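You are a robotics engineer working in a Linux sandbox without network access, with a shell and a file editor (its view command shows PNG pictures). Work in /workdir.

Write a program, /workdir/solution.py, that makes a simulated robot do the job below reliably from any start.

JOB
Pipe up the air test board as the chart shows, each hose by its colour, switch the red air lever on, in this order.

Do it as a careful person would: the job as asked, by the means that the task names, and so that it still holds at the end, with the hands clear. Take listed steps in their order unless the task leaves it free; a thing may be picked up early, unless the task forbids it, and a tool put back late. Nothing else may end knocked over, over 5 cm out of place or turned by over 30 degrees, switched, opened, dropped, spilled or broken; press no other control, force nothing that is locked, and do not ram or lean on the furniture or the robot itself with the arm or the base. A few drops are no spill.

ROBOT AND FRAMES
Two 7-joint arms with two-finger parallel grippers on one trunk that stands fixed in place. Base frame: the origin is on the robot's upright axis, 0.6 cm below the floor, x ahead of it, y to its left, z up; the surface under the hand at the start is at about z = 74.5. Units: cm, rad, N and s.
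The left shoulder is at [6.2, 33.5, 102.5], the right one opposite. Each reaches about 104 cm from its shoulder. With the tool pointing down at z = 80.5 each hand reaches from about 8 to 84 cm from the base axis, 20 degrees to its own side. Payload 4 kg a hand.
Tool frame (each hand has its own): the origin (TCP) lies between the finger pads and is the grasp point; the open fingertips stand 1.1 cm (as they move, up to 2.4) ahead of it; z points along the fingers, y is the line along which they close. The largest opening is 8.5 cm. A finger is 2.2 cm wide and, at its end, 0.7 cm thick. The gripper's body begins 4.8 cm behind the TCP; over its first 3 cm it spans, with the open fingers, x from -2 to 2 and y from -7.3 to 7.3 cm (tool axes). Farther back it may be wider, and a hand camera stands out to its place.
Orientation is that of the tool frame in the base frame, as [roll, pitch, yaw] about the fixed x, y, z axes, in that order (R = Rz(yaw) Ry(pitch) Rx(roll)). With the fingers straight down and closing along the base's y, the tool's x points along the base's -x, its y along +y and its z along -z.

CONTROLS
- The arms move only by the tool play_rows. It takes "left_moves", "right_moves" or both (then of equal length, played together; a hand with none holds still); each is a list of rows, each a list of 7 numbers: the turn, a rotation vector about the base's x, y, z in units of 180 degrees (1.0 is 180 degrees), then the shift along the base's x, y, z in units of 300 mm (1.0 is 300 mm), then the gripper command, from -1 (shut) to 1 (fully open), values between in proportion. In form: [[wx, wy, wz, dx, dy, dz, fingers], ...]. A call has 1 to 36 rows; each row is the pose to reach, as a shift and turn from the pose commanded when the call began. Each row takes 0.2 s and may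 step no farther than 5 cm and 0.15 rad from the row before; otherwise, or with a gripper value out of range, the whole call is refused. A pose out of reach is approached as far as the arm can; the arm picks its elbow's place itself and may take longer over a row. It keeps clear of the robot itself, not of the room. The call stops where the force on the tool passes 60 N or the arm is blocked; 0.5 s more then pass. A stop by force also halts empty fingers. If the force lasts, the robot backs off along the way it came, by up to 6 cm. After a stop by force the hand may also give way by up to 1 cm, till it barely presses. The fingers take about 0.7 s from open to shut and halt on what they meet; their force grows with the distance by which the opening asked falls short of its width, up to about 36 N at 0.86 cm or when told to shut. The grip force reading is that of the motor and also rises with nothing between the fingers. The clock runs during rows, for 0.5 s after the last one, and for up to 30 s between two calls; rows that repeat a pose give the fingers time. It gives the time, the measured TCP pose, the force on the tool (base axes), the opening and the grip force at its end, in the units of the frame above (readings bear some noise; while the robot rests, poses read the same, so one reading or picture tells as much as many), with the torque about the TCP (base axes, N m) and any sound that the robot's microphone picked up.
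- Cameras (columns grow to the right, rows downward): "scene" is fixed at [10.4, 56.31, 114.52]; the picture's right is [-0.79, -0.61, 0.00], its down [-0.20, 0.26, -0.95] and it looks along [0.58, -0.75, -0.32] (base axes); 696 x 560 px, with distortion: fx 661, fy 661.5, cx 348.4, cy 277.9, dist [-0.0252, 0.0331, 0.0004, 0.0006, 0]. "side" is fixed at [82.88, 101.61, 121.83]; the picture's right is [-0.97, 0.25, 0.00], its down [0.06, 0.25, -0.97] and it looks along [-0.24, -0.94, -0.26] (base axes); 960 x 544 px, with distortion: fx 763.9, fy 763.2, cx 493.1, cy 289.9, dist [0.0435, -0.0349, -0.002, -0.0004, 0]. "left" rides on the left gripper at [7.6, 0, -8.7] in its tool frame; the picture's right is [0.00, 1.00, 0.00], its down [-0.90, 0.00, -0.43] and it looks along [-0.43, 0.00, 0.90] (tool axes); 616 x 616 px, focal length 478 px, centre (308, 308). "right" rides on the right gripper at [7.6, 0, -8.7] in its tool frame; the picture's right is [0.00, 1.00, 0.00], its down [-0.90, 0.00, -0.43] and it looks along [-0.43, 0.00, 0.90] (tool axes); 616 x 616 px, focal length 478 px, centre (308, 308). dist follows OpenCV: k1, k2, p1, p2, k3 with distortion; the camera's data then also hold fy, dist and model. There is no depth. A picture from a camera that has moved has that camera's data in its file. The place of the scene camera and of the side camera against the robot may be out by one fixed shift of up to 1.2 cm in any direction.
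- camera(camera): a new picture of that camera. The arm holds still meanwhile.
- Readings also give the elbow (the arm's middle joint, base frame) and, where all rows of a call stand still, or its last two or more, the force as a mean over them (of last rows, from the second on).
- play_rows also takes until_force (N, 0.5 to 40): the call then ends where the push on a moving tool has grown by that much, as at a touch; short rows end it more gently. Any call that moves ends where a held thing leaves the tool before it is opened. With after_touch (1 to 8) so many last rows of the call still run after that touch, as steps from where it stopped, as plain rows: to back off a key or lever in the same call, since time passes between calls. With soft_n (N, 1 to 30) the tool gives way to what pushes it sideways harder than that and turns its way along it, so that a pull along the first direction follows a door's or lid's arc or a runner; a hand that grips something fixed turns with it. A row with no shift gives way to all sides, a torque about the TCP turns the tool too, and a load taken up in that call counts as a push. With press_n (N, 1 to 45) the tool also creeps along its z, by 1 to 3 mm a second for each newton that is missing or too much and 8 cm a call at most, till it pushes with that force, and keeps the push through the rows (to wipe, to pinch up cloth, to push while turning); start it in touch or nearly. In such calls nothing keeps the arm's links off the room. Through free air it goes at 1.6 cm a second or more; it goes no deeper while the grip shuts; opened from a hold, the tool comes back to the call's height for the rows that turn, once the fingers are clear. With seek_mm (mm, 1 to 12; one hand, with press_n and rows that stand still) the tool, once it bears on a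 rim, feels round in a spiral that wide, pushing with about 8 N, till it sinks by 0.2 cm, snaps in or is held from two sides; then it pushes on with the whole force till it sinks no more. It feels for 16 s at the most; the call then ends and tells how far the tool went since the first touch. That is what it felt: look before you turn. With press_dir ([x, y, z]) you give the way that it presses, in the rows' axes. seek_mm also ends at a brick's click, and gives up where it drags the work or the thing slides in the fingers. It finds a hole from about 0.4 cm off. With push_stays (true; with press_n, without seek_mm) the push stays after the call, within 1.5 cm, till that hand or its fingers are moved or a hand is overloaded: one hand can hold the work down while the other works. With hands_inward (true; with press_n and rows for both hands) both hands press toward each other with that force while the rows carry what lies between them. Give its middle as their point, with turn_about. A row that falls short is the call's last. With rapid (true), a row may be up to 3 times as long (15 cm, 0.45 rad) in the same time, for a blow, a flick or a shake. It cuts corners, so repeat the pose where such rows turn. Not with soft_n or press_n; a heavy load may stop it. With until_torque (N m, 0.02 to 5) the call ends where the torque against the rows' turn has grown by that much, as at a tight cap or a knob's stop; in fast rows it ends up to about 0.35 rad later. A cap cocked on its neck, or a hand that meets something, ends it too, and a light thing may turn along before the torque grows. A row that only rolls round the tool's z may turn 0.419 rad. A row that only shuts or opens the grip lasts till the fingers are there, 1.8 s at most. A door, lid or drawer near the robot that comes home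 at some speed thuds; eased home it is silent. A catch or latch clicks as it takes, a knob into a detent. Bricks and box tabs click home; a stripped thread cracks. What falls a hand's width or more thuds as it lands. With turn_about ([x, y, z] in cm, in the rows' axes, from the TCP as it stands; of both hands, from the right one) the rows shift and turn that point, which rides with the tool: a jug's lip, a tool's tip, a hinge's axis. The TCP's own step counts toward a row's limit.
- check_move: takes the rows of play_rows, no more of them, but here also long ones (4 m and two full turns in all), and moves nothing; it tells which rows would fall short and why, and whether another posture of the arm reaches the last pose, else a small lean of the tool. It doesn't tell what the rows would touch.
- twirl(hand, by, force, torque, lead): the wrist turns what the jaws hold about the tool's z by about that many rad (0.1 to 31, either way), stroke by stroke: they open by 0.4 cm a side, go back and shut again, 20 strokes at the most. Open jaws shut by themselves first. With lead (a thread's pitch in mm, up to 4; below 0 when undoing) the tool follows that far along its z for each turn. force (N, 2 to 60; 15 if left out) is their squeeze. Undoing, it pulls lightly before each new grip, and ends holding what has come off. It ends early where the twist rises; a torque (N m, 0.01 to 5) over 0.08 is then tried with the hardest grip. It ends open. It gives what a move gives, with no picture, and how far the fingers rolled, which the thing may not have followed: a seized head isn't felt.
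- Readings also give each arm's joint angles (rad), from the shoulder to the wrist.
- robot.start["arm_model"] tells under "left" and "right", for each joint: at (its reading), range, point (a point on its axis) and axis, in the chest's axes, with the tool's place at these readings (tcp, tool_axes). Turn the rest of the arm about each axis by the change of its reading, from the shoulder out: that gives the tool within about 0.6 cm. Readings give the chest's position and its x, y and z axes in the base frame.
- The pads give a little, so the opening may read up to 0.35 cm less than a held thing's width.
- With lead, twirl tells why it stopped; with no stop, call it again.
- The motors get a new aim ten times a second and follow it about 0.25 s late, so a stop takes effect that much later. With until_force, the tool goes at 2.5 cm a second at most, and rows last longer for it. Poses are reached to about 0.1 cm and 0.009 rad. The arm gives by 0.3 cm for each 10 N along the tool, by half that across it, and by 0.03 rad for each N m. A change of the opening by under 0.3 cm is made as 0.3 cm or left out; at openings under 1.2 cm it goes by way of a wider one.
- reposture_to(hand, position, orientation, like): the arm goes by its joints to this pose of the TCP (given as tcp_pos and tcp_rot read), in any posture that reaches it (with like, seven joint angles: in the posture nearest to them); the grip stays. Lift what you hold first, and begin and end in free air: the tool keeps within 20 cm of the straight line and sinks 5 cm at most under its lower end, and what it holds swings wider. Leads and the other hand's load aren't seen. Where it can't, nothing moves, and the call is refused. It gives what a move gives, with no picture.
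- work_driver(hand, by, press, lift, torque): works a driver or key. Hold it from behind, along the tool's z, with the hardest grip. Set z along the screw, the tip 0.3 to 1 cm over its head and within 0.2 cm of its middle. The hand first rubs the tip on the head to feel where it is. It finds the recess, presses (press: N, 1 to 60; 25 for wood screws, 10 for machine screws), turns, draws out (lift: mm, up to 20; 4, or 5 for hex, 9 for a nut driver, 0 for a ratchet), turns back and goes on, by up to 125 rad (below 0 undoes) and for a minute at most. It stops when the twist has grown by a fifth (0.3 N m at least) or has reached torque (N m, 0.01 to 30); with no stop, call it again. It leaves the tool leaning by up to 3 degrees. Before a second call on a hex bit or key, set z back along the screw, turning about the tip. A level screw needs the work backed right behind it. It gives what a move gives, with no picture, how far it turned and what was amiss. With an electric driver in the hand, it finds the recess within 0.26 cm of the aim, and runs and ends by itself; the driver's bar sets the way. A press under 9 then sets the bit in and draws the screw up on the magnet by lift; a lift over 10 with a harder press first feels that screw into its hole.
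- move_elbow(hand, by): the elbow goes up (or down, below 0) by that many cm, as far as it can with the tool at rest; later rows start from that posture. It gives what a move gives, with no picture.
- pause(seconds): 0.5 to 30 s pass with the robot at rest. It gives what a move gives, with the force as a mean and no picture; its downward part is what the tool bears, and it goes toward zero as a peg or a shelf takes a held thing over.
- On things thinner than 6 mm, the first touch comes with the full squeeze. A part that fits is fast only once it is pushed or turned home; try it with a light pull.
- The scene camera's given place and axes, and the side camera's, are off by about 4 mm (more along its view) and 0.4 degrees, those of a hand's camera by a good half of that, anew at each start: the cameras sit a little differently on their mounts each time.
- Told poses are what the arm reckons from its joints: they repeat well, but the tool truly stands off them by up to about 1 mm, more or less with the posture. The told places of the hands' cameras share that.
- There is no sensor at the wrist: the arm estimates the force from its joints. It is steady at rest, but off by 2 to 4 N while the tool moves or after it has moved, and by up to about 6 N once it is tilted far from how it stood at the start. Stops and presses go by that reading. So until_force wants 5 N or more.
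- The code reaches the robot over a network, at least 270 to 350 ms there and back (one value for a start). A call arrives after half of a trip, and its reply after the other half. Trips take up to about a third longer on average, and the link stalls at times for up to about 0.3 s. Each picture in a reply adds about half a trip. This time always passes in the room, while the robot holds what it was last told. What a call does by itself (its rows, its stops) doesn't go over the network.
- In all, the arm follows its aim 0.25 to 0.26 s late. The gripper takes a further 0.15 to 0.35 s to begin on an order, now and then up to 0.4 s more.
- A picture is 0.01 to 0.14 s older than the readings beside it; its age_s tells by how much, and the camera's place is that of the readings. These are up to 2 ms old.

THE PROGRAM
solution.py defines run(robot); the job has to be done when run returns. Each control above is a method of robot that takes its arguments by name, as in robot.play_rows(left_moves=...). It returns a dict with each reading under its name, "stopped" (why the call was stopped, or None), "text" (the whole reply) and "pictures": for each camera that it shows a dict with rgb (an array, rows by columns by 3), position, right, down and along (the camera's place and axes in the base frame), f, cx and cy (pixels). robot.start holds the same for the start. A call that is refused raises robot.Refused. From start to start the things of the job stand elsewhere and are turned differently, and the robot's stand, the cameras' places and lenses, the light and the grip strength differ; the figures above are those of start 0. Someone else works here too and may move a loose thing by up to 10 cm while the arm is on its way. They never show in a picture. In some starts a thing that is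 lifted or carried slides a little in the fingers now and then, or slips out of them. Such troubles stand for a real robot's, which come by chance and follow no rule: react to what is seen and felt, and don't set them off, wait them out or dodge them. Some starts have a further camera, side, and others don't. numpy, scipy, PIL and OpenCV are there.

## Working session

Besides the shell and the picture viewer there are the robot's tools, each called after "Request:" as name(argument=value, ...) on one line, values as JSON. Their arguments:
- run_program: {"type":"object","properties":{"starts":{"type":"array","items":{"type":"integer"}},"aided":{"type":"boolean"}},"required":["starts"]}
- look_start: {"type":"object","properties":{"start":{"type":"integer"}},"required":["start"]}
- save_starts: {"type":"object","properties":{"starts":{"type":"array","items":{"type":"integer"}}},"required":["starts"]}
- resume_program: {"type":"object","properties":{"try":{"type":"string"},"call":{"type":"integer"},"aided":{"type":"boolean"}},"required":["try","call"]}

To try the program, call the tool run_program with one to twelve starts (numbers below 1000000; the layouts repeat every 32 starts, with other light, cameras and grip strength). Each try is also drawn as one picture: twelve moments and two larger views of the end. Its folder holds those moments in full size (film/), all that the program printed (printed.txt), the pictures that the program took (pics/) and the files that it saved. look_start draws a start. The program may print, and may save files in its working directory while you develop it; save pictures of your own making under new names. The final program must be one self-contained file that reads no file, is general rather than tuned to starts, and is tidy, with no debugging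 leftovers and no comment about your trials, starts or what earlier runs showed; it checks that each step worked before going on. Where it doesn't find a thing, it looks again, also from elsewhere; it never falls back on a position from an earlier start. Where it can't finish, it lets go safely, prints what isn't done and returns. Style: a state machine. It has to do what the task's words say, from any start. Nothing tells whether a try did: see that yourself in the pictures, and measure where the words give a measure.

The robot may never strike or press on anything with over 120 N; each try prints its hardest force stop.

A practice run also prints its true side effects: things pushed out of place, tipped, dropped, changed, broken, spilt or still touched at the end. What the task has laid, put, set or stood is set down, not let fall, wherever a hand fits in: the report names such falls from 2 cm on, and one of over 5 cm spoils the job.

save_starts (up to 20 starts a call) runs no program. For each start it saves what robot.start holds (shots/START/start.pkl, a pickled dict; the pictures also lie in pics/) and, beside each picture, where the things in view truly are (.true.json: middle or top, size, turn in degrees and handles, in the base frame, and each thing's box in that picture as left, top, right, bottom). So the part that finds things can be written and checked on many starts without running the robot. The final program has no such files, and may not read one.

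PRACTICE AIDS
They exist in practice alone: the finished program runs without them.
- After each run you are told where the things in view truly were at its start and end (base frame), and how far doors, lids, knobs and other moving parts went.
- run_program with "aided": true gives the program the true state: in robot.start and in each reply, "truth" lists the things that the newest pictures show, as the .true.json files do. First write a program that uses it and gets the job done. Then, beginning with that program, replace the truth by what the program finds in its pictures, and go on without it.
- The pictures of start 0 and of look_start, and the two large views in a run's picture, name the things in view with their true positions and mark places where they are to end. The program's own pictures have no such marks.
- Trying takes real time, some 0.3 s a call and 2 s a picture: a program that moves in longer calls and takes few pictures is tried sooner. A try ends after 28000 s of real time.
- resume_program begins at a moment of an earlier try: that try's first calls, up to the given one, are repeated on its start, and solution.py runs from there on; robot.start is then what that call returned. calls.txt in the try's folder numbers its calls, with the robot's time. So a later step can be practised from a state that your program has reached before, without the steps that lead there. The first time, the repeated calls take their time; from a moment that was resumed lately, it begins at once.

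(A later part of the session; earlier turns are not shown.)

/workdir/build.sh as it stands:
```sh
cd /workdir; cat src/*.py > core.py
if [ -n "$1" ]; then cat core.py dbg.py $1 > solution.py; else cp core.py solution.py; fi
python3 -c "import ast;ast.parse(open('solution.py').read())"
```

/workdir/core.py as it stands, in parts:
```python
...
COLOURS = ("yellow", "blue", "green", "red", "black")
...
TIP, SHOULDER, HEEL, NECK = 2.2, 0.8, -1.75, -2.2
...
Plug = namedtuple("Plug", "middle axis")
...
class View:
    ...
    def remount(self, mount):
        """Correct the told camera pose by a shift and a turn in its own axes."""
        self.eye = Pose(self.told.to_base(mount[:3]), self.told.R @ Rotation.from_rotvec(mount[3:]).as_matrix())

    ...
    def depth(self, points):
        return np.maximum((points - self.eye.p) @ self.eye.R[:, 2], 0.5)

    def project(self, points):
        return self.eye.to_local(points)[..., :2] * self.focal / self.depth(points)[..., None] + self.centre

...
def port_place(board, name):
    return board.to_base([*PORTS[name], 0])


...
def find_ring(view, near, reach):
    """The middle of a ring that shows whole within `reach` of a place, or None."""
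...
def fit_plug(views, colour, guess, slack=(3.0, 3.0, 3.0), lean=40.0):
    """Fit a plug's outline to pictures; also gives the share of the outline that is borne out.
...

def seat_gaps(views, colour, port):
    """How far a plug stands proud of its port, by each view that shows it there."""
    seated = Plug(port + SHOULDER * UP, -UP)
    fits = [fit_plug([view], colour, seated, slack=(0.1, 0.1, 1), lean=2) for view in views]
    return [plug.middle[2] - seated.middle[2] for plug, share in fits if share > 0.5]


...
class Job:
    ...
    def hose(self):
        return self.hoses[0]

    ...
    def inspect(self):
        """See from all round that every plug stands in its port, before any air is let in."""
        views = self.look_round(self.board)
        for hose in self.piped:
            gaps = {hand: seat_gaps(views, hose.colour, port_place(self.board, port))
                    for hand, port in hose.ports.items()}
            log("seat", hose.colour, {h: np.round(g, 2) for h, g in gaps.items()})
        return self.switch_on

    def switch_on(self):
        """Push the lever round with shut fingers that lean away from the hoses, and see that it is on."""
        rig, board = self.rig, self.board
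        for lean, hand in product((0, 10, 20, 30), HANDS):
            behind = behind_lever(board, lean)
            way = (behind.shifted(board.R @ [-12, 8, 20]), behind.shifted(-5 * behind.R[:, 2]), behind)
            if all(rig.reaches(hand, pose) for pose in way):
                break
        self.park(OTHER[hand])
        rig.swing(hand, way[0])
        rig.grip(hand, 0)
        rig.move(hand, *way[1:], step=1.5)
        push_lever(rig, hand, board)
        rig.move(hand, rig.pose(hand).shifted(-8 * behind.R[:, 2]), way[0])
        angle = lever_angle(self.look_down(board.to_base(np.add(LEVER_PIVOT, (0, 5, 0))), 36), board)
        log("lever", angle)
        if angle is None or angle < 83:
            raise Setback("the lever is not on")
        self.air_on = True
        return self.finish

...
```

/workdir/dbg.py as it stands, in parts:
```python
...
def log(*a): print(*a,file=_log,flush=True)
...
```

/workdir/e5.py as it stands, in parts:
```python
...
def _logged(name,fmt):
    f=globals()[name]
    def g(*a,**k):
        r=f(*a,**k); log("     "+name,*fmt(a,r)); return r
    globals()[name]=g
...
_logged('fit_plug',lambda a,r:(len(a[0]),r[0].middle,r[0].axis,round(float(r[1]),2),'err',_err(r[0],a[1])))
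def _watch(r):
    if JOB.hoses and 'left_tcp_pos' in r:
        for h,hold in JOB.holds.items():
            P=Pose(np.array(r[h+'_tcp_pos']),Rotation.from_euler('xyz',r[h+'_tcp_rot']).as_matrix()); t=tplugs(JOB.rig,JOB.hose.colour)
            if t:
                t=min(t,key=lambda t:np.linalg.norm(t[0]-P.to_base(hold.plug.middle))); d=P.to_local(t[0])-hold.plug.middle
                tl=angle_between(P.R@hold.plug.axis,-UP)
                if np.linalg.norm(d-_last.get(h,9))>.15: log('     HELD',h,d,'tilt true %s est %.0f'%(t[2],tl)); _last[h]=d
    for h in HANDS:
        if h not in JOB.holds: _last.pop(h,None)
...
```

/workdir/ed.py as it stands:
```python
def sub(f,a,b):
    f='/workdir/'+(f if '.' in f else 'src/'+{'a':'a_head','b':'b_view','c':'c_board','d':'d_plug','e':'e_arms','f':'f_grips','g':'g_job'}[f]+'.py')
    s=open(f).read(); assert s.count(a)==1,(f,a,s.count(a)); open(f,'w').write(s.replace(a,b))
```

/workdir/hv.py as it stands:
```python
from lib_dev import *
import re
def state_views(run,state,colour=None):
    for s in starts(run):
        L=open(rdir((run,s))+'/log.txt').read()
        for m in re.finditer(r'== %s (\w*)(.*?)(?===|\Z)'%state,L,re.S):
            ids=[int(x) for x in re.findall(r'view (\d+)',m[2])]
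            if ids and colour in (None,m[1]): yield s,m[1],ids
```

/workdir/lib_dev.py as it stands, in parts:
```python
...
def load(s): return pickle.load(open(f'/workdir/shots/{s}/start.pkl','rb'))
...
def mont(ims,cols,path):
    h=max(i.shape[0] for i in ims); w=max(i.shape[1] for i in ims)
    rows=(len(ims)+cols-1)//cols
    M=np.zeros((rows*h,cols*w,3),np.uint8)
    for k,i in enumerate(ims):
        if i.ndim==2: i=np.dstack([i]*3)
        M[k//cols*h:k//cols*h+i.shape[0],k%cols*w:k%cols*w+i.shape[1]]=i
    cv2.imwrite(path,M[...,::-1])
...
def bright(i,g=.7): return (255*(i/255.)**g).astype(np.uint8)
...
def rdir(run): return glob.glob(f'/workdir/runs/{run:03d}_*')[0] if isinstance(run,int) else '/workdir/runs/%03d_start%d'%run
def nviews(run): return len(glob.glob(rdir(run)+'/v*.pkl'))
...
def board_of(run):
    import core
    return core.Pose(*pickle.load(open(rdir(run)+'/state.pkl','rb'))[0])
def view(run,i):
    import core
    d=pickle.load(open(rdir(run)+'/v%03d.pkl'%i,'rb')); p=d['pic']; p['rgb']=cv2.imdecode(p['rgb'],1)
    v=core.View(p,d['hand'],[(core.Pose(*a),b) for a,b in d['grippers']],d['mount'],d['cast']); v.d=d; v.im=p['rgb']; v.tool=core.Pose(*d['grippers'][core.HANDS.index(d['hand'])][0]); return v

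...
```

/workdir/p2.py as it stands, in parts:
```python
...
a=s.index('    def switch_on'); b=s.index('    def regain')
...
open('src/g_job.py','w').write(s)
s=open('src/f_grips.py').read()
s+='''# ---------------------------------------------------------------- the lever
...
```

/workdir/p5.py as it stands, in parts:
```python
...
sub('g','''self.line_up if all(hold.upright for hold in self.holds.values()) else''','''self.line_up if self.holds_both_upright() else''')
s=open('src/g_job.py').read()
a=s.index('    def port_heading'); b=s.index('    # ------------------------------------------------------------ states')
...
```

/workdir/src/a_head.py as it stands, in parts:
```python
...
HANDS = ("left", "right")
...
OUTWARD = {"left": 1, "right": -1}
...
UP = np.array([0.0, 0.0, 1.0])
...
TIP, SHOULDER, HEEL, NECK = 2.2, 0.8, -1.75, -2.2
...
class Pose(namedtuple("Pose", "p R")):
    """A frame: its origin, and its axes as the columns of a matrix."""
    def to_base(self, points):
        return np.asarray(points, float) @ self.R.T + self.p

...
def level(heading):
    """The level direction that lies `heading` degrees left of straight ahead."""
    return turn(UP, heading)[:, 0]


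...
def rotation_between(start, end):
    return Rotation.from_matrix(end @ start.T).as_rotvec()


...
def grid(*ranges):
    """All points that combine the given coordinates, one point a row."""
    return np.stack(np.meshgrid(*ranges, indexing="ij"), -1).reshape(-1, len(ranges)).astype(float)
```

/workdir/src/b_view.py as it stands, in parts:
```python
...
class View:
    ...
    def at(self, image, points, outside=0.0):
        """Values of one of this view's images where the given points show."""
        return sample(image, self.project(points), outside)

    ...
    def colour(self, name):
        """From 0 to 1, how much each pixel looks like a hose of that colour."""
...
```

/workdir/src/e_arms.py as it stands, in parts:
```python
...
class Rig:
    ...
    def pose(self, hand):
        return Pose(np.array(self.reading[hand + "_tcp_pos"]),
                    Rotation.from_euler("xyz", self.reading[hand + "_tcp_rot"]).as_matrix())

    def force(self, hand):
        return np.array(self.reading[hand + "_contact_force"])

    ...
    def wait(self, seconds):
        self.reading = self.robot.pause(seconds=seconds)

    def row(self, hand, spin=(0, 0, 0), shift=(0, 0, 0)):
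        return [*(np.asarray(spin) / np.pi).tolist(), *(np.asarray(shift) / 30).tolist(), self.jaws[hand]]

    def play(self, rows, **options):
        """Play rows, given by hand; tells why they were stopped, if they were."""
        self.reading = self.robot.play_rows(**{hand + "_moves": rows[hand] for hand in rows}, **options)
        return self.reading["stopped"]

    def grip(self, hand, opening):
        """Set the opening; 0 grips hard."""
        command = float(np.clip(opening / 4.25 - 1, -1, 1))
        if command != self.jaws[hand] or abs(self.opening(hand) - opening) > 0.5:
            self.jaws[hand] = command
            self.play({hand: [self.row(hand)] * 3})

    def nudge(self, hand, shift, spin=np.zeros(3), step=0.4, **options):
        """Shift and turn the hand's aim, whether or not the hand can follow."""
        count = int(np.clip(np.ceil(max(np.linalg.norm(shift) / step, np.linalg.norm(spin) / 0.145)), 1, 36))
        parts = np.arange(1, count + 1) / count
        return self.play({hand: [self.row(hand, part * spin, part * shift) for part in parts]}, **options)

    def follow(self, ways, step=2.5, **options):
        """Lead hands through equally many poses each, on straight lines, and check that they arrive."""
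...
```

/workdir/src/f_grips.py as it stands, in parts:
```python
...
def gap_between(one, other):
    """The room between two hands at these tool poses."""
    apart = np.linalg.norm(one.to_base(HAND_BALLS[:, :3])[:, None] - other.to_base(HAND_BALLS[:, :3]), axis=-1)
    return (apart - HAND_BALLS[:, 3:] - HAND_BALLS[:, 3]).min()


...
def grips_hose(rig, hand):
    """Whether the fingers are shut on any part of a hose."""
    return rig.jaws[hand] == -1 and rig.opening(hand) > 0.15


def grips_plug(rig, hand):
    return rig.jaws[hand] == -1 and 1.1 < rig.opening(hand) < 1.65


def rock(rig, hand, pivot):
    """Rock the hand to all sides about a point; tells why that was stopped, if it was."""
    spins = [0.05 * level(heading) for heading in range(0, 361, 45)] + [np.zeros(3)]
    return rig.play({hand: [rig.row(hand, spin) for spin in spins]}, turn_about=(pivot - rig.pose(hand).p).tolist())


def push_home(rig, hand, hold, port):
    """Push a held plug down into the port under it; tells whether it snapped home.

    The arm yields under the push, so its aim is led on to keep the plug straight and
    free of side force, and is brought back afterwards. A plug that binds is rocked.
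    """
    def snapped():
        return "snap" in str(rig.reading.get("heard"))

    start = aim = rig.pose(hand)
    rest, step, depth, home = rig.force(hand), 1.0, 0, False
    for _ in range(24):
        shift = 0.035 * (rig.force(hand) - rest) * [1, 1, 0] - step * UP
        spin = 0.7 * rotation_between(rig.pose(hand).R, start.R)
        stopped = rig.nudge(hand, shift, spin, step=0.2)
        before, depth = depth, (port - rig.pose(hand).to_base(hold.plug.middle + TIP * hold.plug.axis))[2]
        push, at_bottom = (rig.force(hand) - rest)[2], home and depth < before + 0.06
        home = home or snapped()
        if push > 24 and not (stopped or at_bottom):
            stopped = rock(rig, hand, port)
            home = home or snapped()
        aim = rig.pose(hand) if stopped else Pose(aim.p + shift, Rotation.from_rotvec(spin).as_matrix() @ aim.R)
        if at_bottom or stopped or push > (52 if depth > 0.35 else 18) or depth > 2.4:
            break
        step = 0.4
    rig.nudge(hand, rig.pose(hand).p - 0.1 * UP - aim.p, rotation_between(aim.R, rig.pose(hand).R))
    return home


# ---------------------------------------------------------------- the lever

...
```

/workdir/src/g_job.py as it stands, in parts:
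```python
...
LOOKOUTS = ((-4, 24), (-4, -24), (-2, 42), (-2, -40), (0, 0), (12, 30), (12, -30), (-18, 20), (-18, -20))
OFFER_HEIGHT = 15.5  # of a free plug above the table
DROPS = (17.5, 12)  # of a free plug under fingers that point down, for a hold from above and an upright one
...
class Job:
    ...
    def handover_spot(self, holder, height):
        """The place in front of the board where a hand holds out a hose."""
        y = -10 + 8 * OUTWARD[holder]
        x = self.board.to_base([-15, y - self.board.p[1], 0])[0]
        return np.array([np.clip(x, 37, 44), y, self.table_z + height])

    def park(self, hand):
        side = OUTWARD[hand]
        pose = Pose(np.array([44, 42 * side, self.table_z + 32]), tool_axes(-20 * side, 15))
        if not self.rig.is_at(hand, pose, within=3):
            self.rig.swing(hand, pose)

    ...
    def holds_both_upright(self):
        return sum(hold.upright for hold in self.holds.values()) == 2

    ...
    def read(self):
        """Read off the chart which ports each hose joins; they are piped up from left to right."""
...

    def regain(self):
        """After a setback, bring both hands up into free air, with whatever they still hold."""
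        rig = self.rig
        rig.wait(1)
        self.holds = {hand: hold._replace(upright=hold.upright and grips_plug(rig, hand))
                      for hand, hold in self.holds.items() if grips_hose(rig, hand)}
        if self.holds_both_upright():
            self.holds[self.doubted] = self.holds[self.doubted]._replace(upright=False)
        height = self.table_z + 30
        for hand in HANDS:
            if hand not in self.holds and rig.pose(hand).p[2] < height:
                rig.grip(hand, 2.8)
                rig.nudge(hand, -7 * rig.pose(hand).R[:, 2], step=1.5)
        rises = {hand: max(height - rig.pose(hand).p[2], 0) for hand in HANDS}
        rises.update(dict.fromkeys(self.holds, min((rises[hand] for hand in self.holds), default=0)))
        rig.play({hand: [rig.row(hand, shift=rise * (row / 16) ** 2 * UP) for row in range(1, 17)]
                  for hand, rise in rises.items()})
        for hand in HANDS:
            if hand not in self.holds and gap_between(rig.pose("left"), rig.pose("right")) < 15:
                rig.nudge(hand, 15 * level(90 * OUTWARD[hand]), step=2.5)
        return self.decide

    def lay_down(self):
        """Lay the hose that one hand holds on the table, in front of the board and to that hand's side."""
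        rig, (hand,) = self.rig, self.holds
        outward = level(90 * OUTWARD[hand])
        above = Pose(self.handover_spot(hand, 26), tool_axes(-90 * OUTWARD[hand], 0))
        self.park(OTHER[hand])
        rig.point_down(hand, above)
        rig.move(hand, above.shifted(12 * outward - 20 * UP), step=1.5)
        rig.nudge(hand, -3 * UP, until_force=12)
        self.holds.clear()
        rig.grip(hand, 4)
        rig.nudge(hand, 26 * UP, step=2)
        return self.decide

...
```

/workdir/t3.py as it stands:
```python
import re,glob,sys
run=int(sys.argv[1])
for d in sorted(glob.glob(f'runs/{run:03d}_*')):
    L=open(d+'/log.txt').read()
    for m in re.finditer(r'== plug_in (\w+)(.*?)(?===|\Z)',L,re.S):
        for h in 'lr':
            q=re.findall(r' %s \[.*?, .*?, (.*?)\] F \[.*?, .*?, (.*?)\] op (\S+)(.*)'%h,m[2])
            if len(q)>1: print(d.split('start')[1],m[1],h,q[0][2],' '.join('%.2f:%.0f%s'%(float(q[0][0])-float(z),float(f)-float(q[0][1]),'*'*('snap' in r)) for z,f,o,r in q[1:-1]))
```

```bash
cd /workdir && for r in 16 17 18; do python3 t3.py $r | grep -E "black r" | cut -c1-200; done; awk '/== carry black/{f=1} /== withdraw/{f=0} f' runs/018_start1/log.txt | grep -v " l \[" | cut -c1-110;  awk '/== carry black/{f=1} /== withdraw/{f=0} f' runs/016_start14/log.txt | grep -v " l \[" | cut -c1-110
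```

```text
1 black r 1.45 0.88:5 0.94:8 1.29:10 1.36:15 1.43:22 1.58:25 1.69:22 1.68:30 1.78:29 1.78:35 1.82:31* 1.82:39
10 black r 1.43 0.69:6 0.96:7 1.29:10 1.38:14 1.42:17 1.76:18* 1.89:22 1.92:28
11 black r 1.37 0.81:4 0.98:8 1.24:8 1.35:13 1.44:17 1.51:20 1.89:19* 1.93:24
14 black r 1.43 0.76:4 0.94:10 1.28:8 1.35:14 1.43:18 1.49:21 1.50:27 1.80:23 1.80:28 1.80:28 1.80:34 1.81:34 1.80:37 1.82:40 1.81:44 1.81:42 1.81:48 1.81:47* 1.81:52
2 black r 1.4 0.78:5 0.86:8 1.22:7 1.25:11 1.30:14 1.36:18 1.43:22 1.45:26 1.90:19* 1.90:25 1.90:30
7 black r 1.43 0.84:3 0.90:7 1.26:8 1.31:14 1.36:19 1.53:23 1.90:22* 1.90:29
8 black r 1.44 0.77:4 0.96:9 1.19:9 1.36:12 1.42:17 1.56:20 1.57:25 1.92:20* 1.97:25 1.97:31
9 black r 1.47 0.75:4 0.86:8 0.96:10 1.32:10 1.34:15 1.42:18 1.46:23 1.51:27 1.93:22* 1.93:27 1.93:32
12 black r 1.44 0.85:4 1.00:9 1.32:10 1.37:14 1.45:19 1.65:22 1.96:23* 1.97:31
13 black r 1.48 0.69:4 0.90:6 1.23:8 1.32:13 1.39:17 1.51:20 1.87:22* 1.88:28
15 black r 1.4 0.80:5 0.95:9 1.16:10 1.35:14 1.40:18 1.46:21 1.48:26 1.72:23 1.72:29 1.98:21* 1.98:28 2.03:27 2.03:33
16 black r 1.39 0.81:3 0.95:7 1.25:8 1.32:12 1.40:17 1.48:21 1.90:20* 1.91:26
17 black r 1.41 0.77:4 0.87:10 1.22:9 1.30:14 1.35:19 1.42:25 1.60:21 1.72:26 1.91:23* 1.92:29 1.99:29 1.99:35 2.05:33 2.05:39 2.21:35 2.20:43 2.34:41 2.33:47 2.33:47 2.33:52
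18 black r 1.44 0.87:4 0.97:9 1.33:10 1.40:15 1.49:19 1.55:24 1.79:18 2.00:21* 2.01:28
21 black r 1.44 0.64:5 0.95:7 1.21:9 1.28:13 1.35:19 1.52:21 1.84:24* 1.87:22 1.87:27
0 black r 1.39 0.64:5 0.94:7 1.17:10 1.28:16 1.36:21 1.37:26 1.74:20* 1.82:24 1.87:25 1.87:31
1 black r 1.45 0.81:4 0.93:10 1.30:10 1.35:16 1.51:21 1.52:28 1.62:22 1.62:29 1.76:28 1.75:35 1.80:36 1.80:43 1.82:40* 1.82:48
20 black r 1.44 0.80:3 0.94:7 1.31:8 1.39:13 1.48:19 1.91:18* 1.91:25
22 black r 1.41 0.67:5 0.78:9 1.13:10 1.14:14 1.18:19 1.31:22 1.32:27 1.57:24 1.58:29 1.77:26* 1.77:30 1.86:31 1.86:36 1.94:35 1.94:41 2.03:38 2.03:43 2.20:39 2.20:45 2.21:48 2.21:52
23 black r 1.44 0.79:5 0.87:9 1.20:11 1.29:16 1.34:20 1.43:25 1.76:20* 1.86:24 1.88:32
24 black r 1.49 0.80:4 0.99:6 1.37:7 1.46:12 1.54:15 1.59:19 2.02:18* 2.02:25
25 black r 1.48 0.79:3 0.86:7 1.14:6 1.28:10 1.33:14 1.38:18 1.49:22 1.90:22* 1.90:27
26 black r 1.44 0.80:4 0.87:8 1.13:8 1.27:12 1.29:17 1.45:19 1.48:24 1.64:22 1.65:27 1.91:23* 1.92:29 1.99:27 1.99:32 2.04:31 2.05:36 2.13:35 2.13:41 2.15:42 2.14:46
27 black r 1.44 0.78:4 0.87:9 1.20:10 1.29:16 1.36:20 1.56:23 1.87:26* 1.90:24 1.90:30
5 black r 1.44 0.77:4 0.92:7 1.28:7 1.37:12 1.42:18 1.54:21 1.91:21* 1.93:27
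== carry black (next call 451)
  #451 play t1002 r [58.99, -25.44, 87.04] F [0.3, -1.6, -0.8] op 1.45 q [-0.34  0.85  0.04  1.7   1.96 -1.17 
== plug_in black (next call 452)
  #452 play t1004 r [58.95, -25.53, 83.63] F [1.2, -1.0, -0.8] op 1.45 q [-0.34  0.92  0.03  1.7   1.94 -1.14 
  #463 play t1022 r [58.93, -25.49, 82.82] F [1.4, -1.1, 3.5] op 1.45 q [-0.35  0.94  0.03  1.7   1.93 -1.13 -
  #464 play t1023 r [58.95, -25.5, 82.7] F [-1.1, -1.2, 8.7] op 1.45 q [-0.35  0.95  0.03  1.69  1.93 -1.14 -0
  #465 play t1024 r [58.92, -25.47, 82.33] F [0.1, -0.6, 8.7] op 1.45 q [-0.35  0.95  0.03  1.7   1.93 -1.13 -
  #466 play t1026 r [58.93, -25.45, 82.28] F [-0.2, -0.3, 14.8] op 1.45 q [-0.35  0.95  0.03  1.7   1.92 -1.12
  #467 play t1027 r [58.93, -25.45, 82.12] F [-1.2, -2.4, 19.9] op 1.45 q [-0.35  0.95  0.03  1.7   1.92 -1.12
  #468 play t1029 r [58.9, -25.46, 82.11] F [-1.6, -2.2, 26.7] op 1.45 q [-0.35  0.95  0.02  1.7   1.92 -1.12 
  #469 play t1032 r [58.91, -25.5, 82.01] F [-1.3, -1.0, 21.2] op 1.45 q [-0.35  0.96  0.02  1.7   1.93 -1.13 
  #470 play t1033 r [58.91, -25.49, 82.01] F [-2.2, -1.5, 28.4] op 1.45 q [-0.35  0.96  0.03  1.7   1.92 -1.12
  #471 play t1036 r [58.89, -25.51, 81.87] F [-0.3, -2.1, 27.6] op 1.45 q [-0.35  0.96  0.02  1.7   1.92 -1.12
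  #472 play t1037 r [58.92, -25.5, 81.88] F [-2.0, -2.6, 34.3] op 1.45 q [-0.35  0.96  0.03  1.7   1.92 -1.12 
  #473 play t1040 r [58.9, -25.51, 81.83] F [-1.2, -1.6, 35.6] op 1.45 q [-0.35  0.96  0.02  1.7   1.92 -1.13 
  #474 play t1041 r [58.92, -25.51, 81.83] F [-1.7, -1.2, 42.1] op 1.45 q [-0.35  0.96  0.02  1.69  1.93 -1.13
  #475 play t1044 r [58.9, -25.5, 81.81] F [-2.8, -2.1, 39.7] op 1.45 q [-0.35  0.96  0.02  1.7   1.92 -1.12 -
  #476 play t1046 r [58.9, -25.5, 81.81] F [-2.5, -1.7, 47.2] op 1.45 q [-0.35  0.96  0.02  1.7   1.92 -1.12 -
  #477 play t1048 r [58.88, -25.52, 81.81] F [-2.8, -1.5, 3.8] op 1.45 q [-0.36  0.97  0.02  1.7   1.92 -1.13 
== carry black (next call 508)
  #508 play t1132 r [66.77, -12.46, 86.54] F [-1.0, 0.1, 0.3] op 1.43 q [-0.05  0.88  0.02  1.66  1.64 -0.92 -
     HELD left [ 0.56  0.28 -0.08] tilt true 1 est 1
== plug_in black (next call 509)
  #509 play t1134 r [66.79, -12.55, 83.06] F [-2.5, 0.4, -0.4] op 1.43 q [-0.06  0.95  0.01  1.66  1.59 -0.91 
  #520 play t1152 r [66.88, -12.55, 82.3] F [0.2, 0.9, 3.2] op 1.43 q [-0.07  0.97  0.    1.66  1.58 -0.91 -0.
  #521 play t1153 r [66.93, -12.56, 82.12] F [-2.3, -1.7, 9.6] op 1.43 q [-0.07  0.98  0.    1.64  1.59 -0.92 
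  #522 play t1154 r [66.91, -12.59, 81.78] F [-1.5, 0.0, 7.9] op 1.43 q [-0.07  0.98  0.    1.65  1.58 -0.91 -
  #523 play t1156 r [66.94, -12.55, 81.71] F [-5.2, -1.1, 13.9] op 1.43 q [-0.07  0.98  0.    1.65  1.58 -0.91
  #524 play t1157 r [66.93, -12.57, 81.63] F [-5.7, -1.3, 18.1] op 1.43 q [-0.07  0.98  0.    1.65  1.57 -0.91
  #525 play t1159 r [66.93, -12.61, 81.57] F [-2.8, -0.3, 20.9] op 1.43 q [-0.07  0.99 -0.    1.65  1.57 -0.91
  #526 play t1160 r [66.92, -12.62, 81.56] F [-6.1, -1.4, 26.7] op 1.43 q [-0.07  0.99 -0.01  1.65  1.57 -0.92
  #527 play t1163 r [66.93, -12.62, 81.26] F [-4.2, -0.5, 22.3] op 1.43 q [-0.08  1.   -0.01  1.65  1.57 -0.91
  #528 play t1165 r [66.93, -12.61, 81.26] F [-5.4, -0.4, 27.4] op 1.43 q [-0.08  1.   -0.01  1.65  1.57 -0.91
  #529 play t1167 r [66.91, -12.64, 81.26] F [-5.8, -1.4, 27.9] op 1.41 q [-0.08  1.   -0.01  1.65  1.58 -0.91
  #530 play t1169 r [66.91, -12.64, 81.26] F [-6.8, -1.7, 33.4] op 1.41 q [-0.08  1.   -0.01  1.65  1.58 -0.91
  #531 play t1172 r [66.89, -12.67, 81.25] F [-7.3, -3.3, 33.4] op 1.41 q [-0.09  1.   -0.02  1.65  1.57 -0.91
  #532 play t1173 r [66.89, -12.65, 81.26] F [-4.9, -1.9, 37.0] op 1.41 q [-0.08  1.   -0.02  1.65  1.58 -0.9 
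  #533 play t1176 r [66.88, -12.69, 81.24] F [-4.7, -1.2, 39.6] op 1.41 q [-0.09  1.   -0.03  1.65  1.58 -0.9 
  #534 play t1177 r [66.89, -12.67, 81.25] F [-5.0, -2.2, 43.6] op 1.41 q [-0.09  0.99 -0.02  1.65  1.58 -0.9 
  #535 play t1180 r [66.89, -12.66, 81.25] F [-3.8, -1.9, 41.8] op 1.41 q [-0.09  0.99 -0.03  1.65  1.58 -0.89
  #536 play t1181 r [66.89, -12.66, 81.25] F [-5.7, -1.1, 47.6] op 1.41 q [-0.09  0.99 -0.03  1.65  1.58 -0.89
  #537 play t1184 r [66.89, -12.67, 81.25] F [-3.6, -1.3, 46.9] op 1.36 q [-0.09  1.   -0.03  1.65  1.58 -0.89
  #538 play t1186 r [66.89, -12.67, 81.25] F [-5.0, -0.7, 51.9] op 1.36 q [-0.09  1.   -0.03  1.65  1.58 -0.89
  #539 play t1188 r [66.89, -12.67, 81.26] F [1.8, 0.8, 1.7] op 1.36 q [-0.1   0.99 -0.04  1.65  1.59 -0.89 -0
```

```bash
cd /workdir && python3 - <<'E'
from lib_dev import *
from core import *
r=(18,1); n=nviews(r); b=board_of(r); ims=[]
for i in range(n-7,n-1):
    v=view(r,i); X=port_place(b,'J2')+[0,1,1.5]; u,w=v.project(X); k=500/13*v.depth(X)/v.focal
    ims.append(bright(cv2.warpAffine(v.im,np.array([[k,0,250-k*u],[0,k,250-k*w]]),(500,500),flags=cv2.INTER_CUBIC)))
mont(ims,3,'v/a.png')
E
```

```text
(no output)
```

View /workdir/v/a.png

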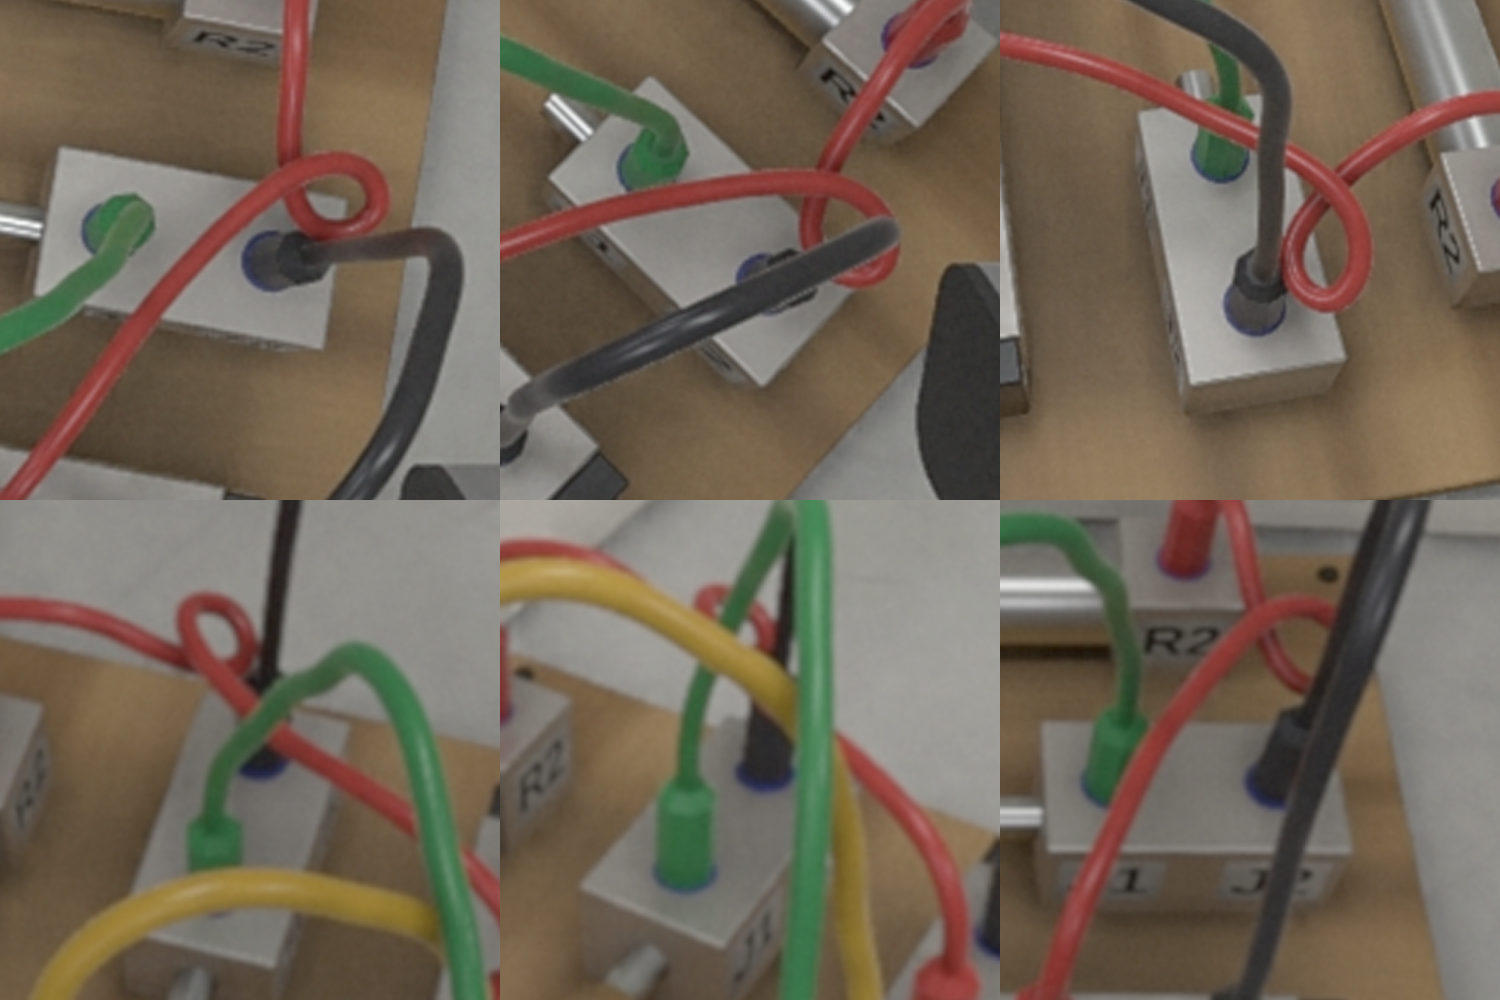

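```bash
cd /workdir && cat > p6.py <<'E'
from ed import sub
s=open('src/f_grips.py').read()
a=s.index('def push_home'); b=s.index('# ---------------------------------------------------------------- the lever')
s=s[:a]+'''def push_plug(rig, hand, hold, port, home):
    """Push a held plug down till it goes no deeper; tells whether it is home, and whether it binds in the port.

    The arm yields under the push, so its aim is led on to keep the plug straight and
    free of side force, and is brought back afterwards. A plug that goes hard is rocked.
    """
    def snapped():
        return "snap" in str(rig.reading.get("heard"))

    start = aim = rig.pose(hand)
    rest, step, depth = rig.force(hand), 1.0, 0
    for _ in range(24):
        shift = 0.035 * (rig.force(hand) - rest) * [1, 1, 0] - step * UP
        spin = 0.7 * rotation_between(rig.pose(hand).R, start.R)
        stopped = rig.nudge(hand, shift, spin, step=0.2)
        before, depth = depth, (port - rig.pose(hand).to_base(hold.plug.middle + TIP * hold.plug.axis))[2]
        push, at_bottom = (rig.force(hand) - rest)[2], home and depth < before + 0.06
        home = home or snapped()
        if push > 24 and not (stopped or at_bottom):
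            stopped = rock(rig, hand, port)
            home = home or snapped()
        aim = rig.pose(hand) if stopped else Pose(aim.p + shift, Rotation.from_rotvec(spin).as_matrix() @ aim.R)
        if at_bottom or stopped or push > (52 if depth > 0.35 else 18) or depth > (2.2 if home else 1.85):
            break
        step = 0.4
    rig.nudge(hand, rig.pose(hand).p - 0.1 * UP - aim.p, rotation_between(aim.R, rig.pose(hand).R))
    return home, depth > 0.8 and (stopped or push > 35)


def push_home(rig, hand, hold, port):
    """Push a held plug into the port under it; tells whether it snapped home.

    Where it binds, the fingers may have come down on something: they take it higher up and push again.
    """
    home, binds = push_plug(rig, hand, hold, port, False)
    if binds:
        rig.grip(hand, 2.1)
        rig.nudge(hand, 0.5 * UP)
        rig.grip(hand, 0)
        home, _ = push_plug(rig, hand, hold, port + 0.5 * UP, home)
    return home


'''+s[b:]
open('src/f_grips.py','w').write(s)
sub('f','1.1 < rig.opening','1.27 < rig.opening')
sub('e','''    def nudge(self, hand, shift, spin=np.zeros(3), step=0.4, **options):
        """Shift and turn the hand's aim, whether or not the hand can follow."""
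        count = int(np.clip(np.ceil(max(np.linalg.norm(shift) / step, np.linalg.norm(spin) / 0.145)), 1, 36))
        parts = np.arange(1, count + 1) / count
        return self.play({hand: [self.row(hand, part * spin, part * shift) for part in parts]}, **options)
''','''    def nudge_all(self, hands, shift, spin=np.zeros(3), step=0.4, **options):
        """Shift and turn the aims of some hands alike, whether or not the hands can follow."""
        count = int(np.clip(np.ceil(max(np.linalg.norm(shift) / step, np.linalg.norm(spin) / 0.145)), 1, 36))
        parts = np.arange(1, count + 1) / count
        return self.play({hand: [self.row(hand, part * spin, part * shift) for part in parts] for hand in hands},
                         **options)

    def nudge(self, hand, *motion, **options):
        return self.nudge_all([hand], *motion, **options)
''')
s=open('src/g_job.py').read()
a=s.index('    def regain'); b=s.index('    def lay_down')
s=s[:a]+'''    def regain(self):
        """After a setback, see what the hands still hold, and bring them up and out of each other's way."""
        rig = self.rig
        rig.wait(1)
        self.holds = {hand: hold._replace(upright=hold.upright and grips_plug(rig, hand))
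                      for hand, hold in self.holds.items() if grips_hose(rig, hand)}
        if self.holds_both_upright():
            self.holds[self.doubted] = self.holds[self.doubted]._replace(upright=False)
        empty = [hand for hand in HANDS if hand not in self.holds]
        for hand in empty:
            if self.height([hand]) < 30:
                rig.grip(hand, 2.8)
                rig.nudge(hand, -7 * rig.pose(hand).R[:, 2], step=1.5)
                rig.nudge(hand, max(30 - self.height([hand]), 0) * UP, step=1.5)
            if gap_between(rig.pose("left"), rig.pose("right")) < 15:
                rig.nudge(hand, 8 * level(90 * OUTWARD[hand]), step=2)
        if self.holds and self.height(self.holds) < 25:
            rig.nudge_all(self.holds, 4 * UP, step=0.3)
            rig.nudge_all(self.holds, -6 * level(self.yaw), step=1)
            rig.nudge_all(self.holds, (33 - self.height(self.holds)) * UP, step=1.5)
        for hands in ([hand] for hand in HANDS) if empty else [HANDS]:
            self.return_to_lane(hands)
        return self.decide

'''+s[b:]
open('src/g_job.py','w').write(s)
sub('g','''    def park(self, hand):''','''    def height(self, hands):
        """How far the highest of some hands is above the table."""
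        return max(self.rig.pose(hand).p[2] for hand in hands) - self.table_z

    def return_to_lane(self, hands):
        """Bring hands level before the board: near the middle if they hold a hose, else out to their side."""
        x, y, _ = np.mean([self.rig.pose(hand).p for hand in hands], axis=0)
        lane = MIDDLE_LANE + np.mean([OUTWARD[hand] * (8 if hand in self.holds else 44) for hand in hands])
        nearest = 30 if hands[0] in self.holds else 48
        shift = np.array([np.clip(x, nearest, 48) - x, np.clip(y, lane - 12, lane + 12) - y, 0])
        self.rig.nudge_all(hands, shift, step=2)

    def park(self, hand):''')
sub('g','y = -10 + 8 * OUTWARD[holder]','y = MIDDLE_LANE + 8 * OUTWARD[holder]')
sub('g','OFFER_HEIGHT = 15.5','MIDDLE_LANE = -10  # the y at which the hands meet\nOFFER_HEIGHT = 15.5')
E
python3 p6.py; sh lg.sh 18 23 353 356 200; grep -h "^seat" runs/01[5-8]*/log.txt | wc -l
```

```text
 #353 play t736 l [56.86 -8.48 81.58] F [-1.0 2.5 2.3] op 2.64 q [0.96 0.92 0.17 2. -0.43 -0.75 -0.03] 
 #354 play t738 r [62.99 -22.68 81.51] F [-2.3 -1.0 4.0] op 2.59 q [-0.35 0.97 -0.1 1.74 -1.39 0.94 2.62] 
 #355 play t743 l [48.58 -5.06 103.95] F [0.9 -0.6 0.0] op 2.64 q [1.39 0.28 0.53 2.12 -1.11 -0.32 0.72] 
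 #355 play t743 r [59.22 -30.89 104.52] F [-0.9 0.5 0.7] op 2.59 q [-0.46 0.53 0.02 1.64 -1.07 1.3 2.12] 
!! SETBACK the left hand fell short of its aim
== regain red (next call 357)
260
```

```bash
cd /workdir && cat > p7.py <<'E'
from ed import sub
s=open('src/d_plug.py').read()
a=s.index('def seat_gaps')
s=s[:a]+'''def is_unseated(views, colour, port):
    """Whether several views show a port bare or its plug standing proud, and none shows the plug home."""
    seated = Plug(port + SHOULDER * UP, -UP)
    fits = [fit_plug([view], colour, seated, slack=(0.1, 0.1, 1), lean=2) for view in views]
    gaps = [plug.middle[2] - seated.middle[2] for plug, share in fits if share > 0.5]
    bare = [view for view in views if find_ring(view, port, 0.3) is not None]
    return all(gap > 0.4 for gap in gaps) and len(gaps) + len(bare) > 1


'''
open('src/d_plug.py','w').write(s)
sub('g','''        for hose in self.piped:
            gaps = {hand: seat_gaps(views, hose.colour, port_place(self.board, port))
                    for hand, port in hose.ports.items()}
            log("seat", hose.colour, {h: np.round(g, 2) for h, g in gaps.items()})
        return self.switch_on
''','''        self.piped = [hose for hose in self.piped if not any(
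            is_unseated(views, hose.colour, port_place(self.board, port)) for port in hose.ports.values())]
        return self.switch_on if len(self.piped) == len(COLOURS) else self.finish
''')
sub('g','''        log("lever", angle)
''','')
sub('e5.py',"def _watch","_logged('lever_angle',lambda a,r:('lever',r))\ndef _watch")
E
python3 p7.py; sed -i 's/^MAXSB=6/MAXSB=12/' e5.py; sh build.sh e5.py; cat > t16.py <<'E'
from hv import *
from core import *
import sys
from multiprocessing import Pool
CH=dict(yellow=('P','AIR'),blue=('A','R1'),green=('B','J1'),red=('C','R2'),black=('D','J2'))
def one(a):
    run,s,ids=a; b=board_of((run,s)); mounts=pickle.load(open(rdir((run,s))+'/state.pkl','rb'))[1]; out=[]
    for name,I in (('in',ids),('out',range(1,7))):
        vs=[view((run,s),i) for i in I]
        for v in vs: v.remount(mounts[v.hand])
        for c,ps in CH.items():
            for p in ps:
                port=port_place(b,p); seated=Plug(port+SHOULDER*UP,-UP)
                fits=[fit_plug([v],c,seated,slack=(.1,.1,1),lean=2) for v in vs]
                g=np.array([q.middle[2]-seated.middle[2] for q,sh in fits if sh>.5])
                out.append((name,run,s,p,int((g<.4).sum()),int((g>=.4).sum()),sum(find_ring(v,port,.3) is not None for v in vs)))
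    return out
A=[(run,s,ids) for run in map(int,sys.argv[1:]) for s,c,ids in state_views(run,'inspect')]
with Pool(2) as P: R=sum(P.map(one,A),[])
from collections import Counter
print('in',len(R)//2,[r[1:] for r in R if r[0]=='in' and r[4]<2])
print('out',Counter(r[4:] for r in R if r[0]=='out'))
E
time python3 t16.py 16 17 18
```

```text
in 260 [(16, 1, 'B', 1, 0, 0), (16, 1, 'D', 1, 2, 0), (16, 7, 'P', 1, 0, 0), (16, 7, 'B', 1, 0, 0), (16, 8, 'D', 1, 2, 0), (16, 14, 'D', 1, 2, 0)]
out Counter({(0, 0, 6): 149, (0, 0, 5): 74, (2, 0, 4): 11, (1, 0, 4): 8, (1, 0, 5): 8, (1, 0, 6): 4, (0, 0, 4): 2, (1, 1, 4): 2, (0, 1, 4): 2})
real	0m44.802s
user	1m21.041s
sys	0m0.874s
```

```bash
cd /workdir && cat >> t16.py <<'E'
for n in ('in','out'): print(n,sorted(Counter(r[6]+r[5]-r[4] for r in R if r[0]==n).items()),'bare',sorted(Counter(r[6] for r in R if r[0]==n).items()),'proud',sorted(Counter(r[5] for r in R if r[0]==n).items()))
E
python3 t16.py 15 16 17 18 | tail -2
```

```text
in [(-6, 54), (-5, 59), (-4, 115), (-3, 63), (-2, 88), (-1, 71), (0, 49), (1, 21)] bare [(0, 411), (1, 6), (2, 14), (3, 13), (4, 7), (5, 54), (6, 15)] proud [(0, 424), (1, 69), (2, 27)]
out [(2, 17), (3, 13), (4, 35), (5, 174), (6, 281)] bare [(4, 51), (5, 184), (6, 285)] proud [(0, 501), (1, 19)]
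```

```bash
cd /workdir && python3 - <<'E'
from ed import sub
sub('t16.py',"sum(find_ring(v,port,.3) is not None for v in vs)","sum(v.at(v.colour(c),port+grid((0,),(0,),np.arange(0,3,.25))).mean()<.6 and find_ring(v,port,.3) is not None for v in vs)")
E
python3 t16.py 15 16 17 18 | tail -2 | sed 's/np.int64//g'
```

```text
in [((-6), 93), ((-5), 104), ((-4), 130), ((-3), 64), ((-2), 77), ((-1), 29), ((0), 5), ((1), 18)] bare [((0), 520)] proud [(0, 424), (1, 69), (2, 27)]
out [(2, 17), ((3), 17), ((4), 105), (5, 123), (6, 258)] bare [((3), 4), (4, 121), (5, 133), (6, 262)] proud [(0, 501), (1, 19)]
```

```bash
cd /workdir && python3 - <<'E'
s=open('src/d_plug.py').read()
a=s.index('def is_unseated')
s=s[:a]+'''def is_unseated(views, colour, port):
    """Whether some views show a port bare, or most show its plug standing proud."""
    seated, body = Plug(port + SHOULDER * UP, -UP), port + grid((0,), (0,), np.arange(0, 3, 0.25))
    bare = [view.at(view.colour(colour), body).mean() < 0.6 and find_ring(view, port, 0.3) is not None
            for view in views]
    fits = [fit_plug([view], colour, seated, slack=(0.1, 0.1, 1), lean=2) for view in views]
    proud = [share > 0.5 and plug.middle[2] > seated.middle[2] + 0.4 for plug, share in fits]
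    return sum(bare) >= 2 or sum(proud) >= 4


'''
open('src/d_plug.py','w').write(s)
E
sh build.sh e5.py
```

```text
(no output)
```

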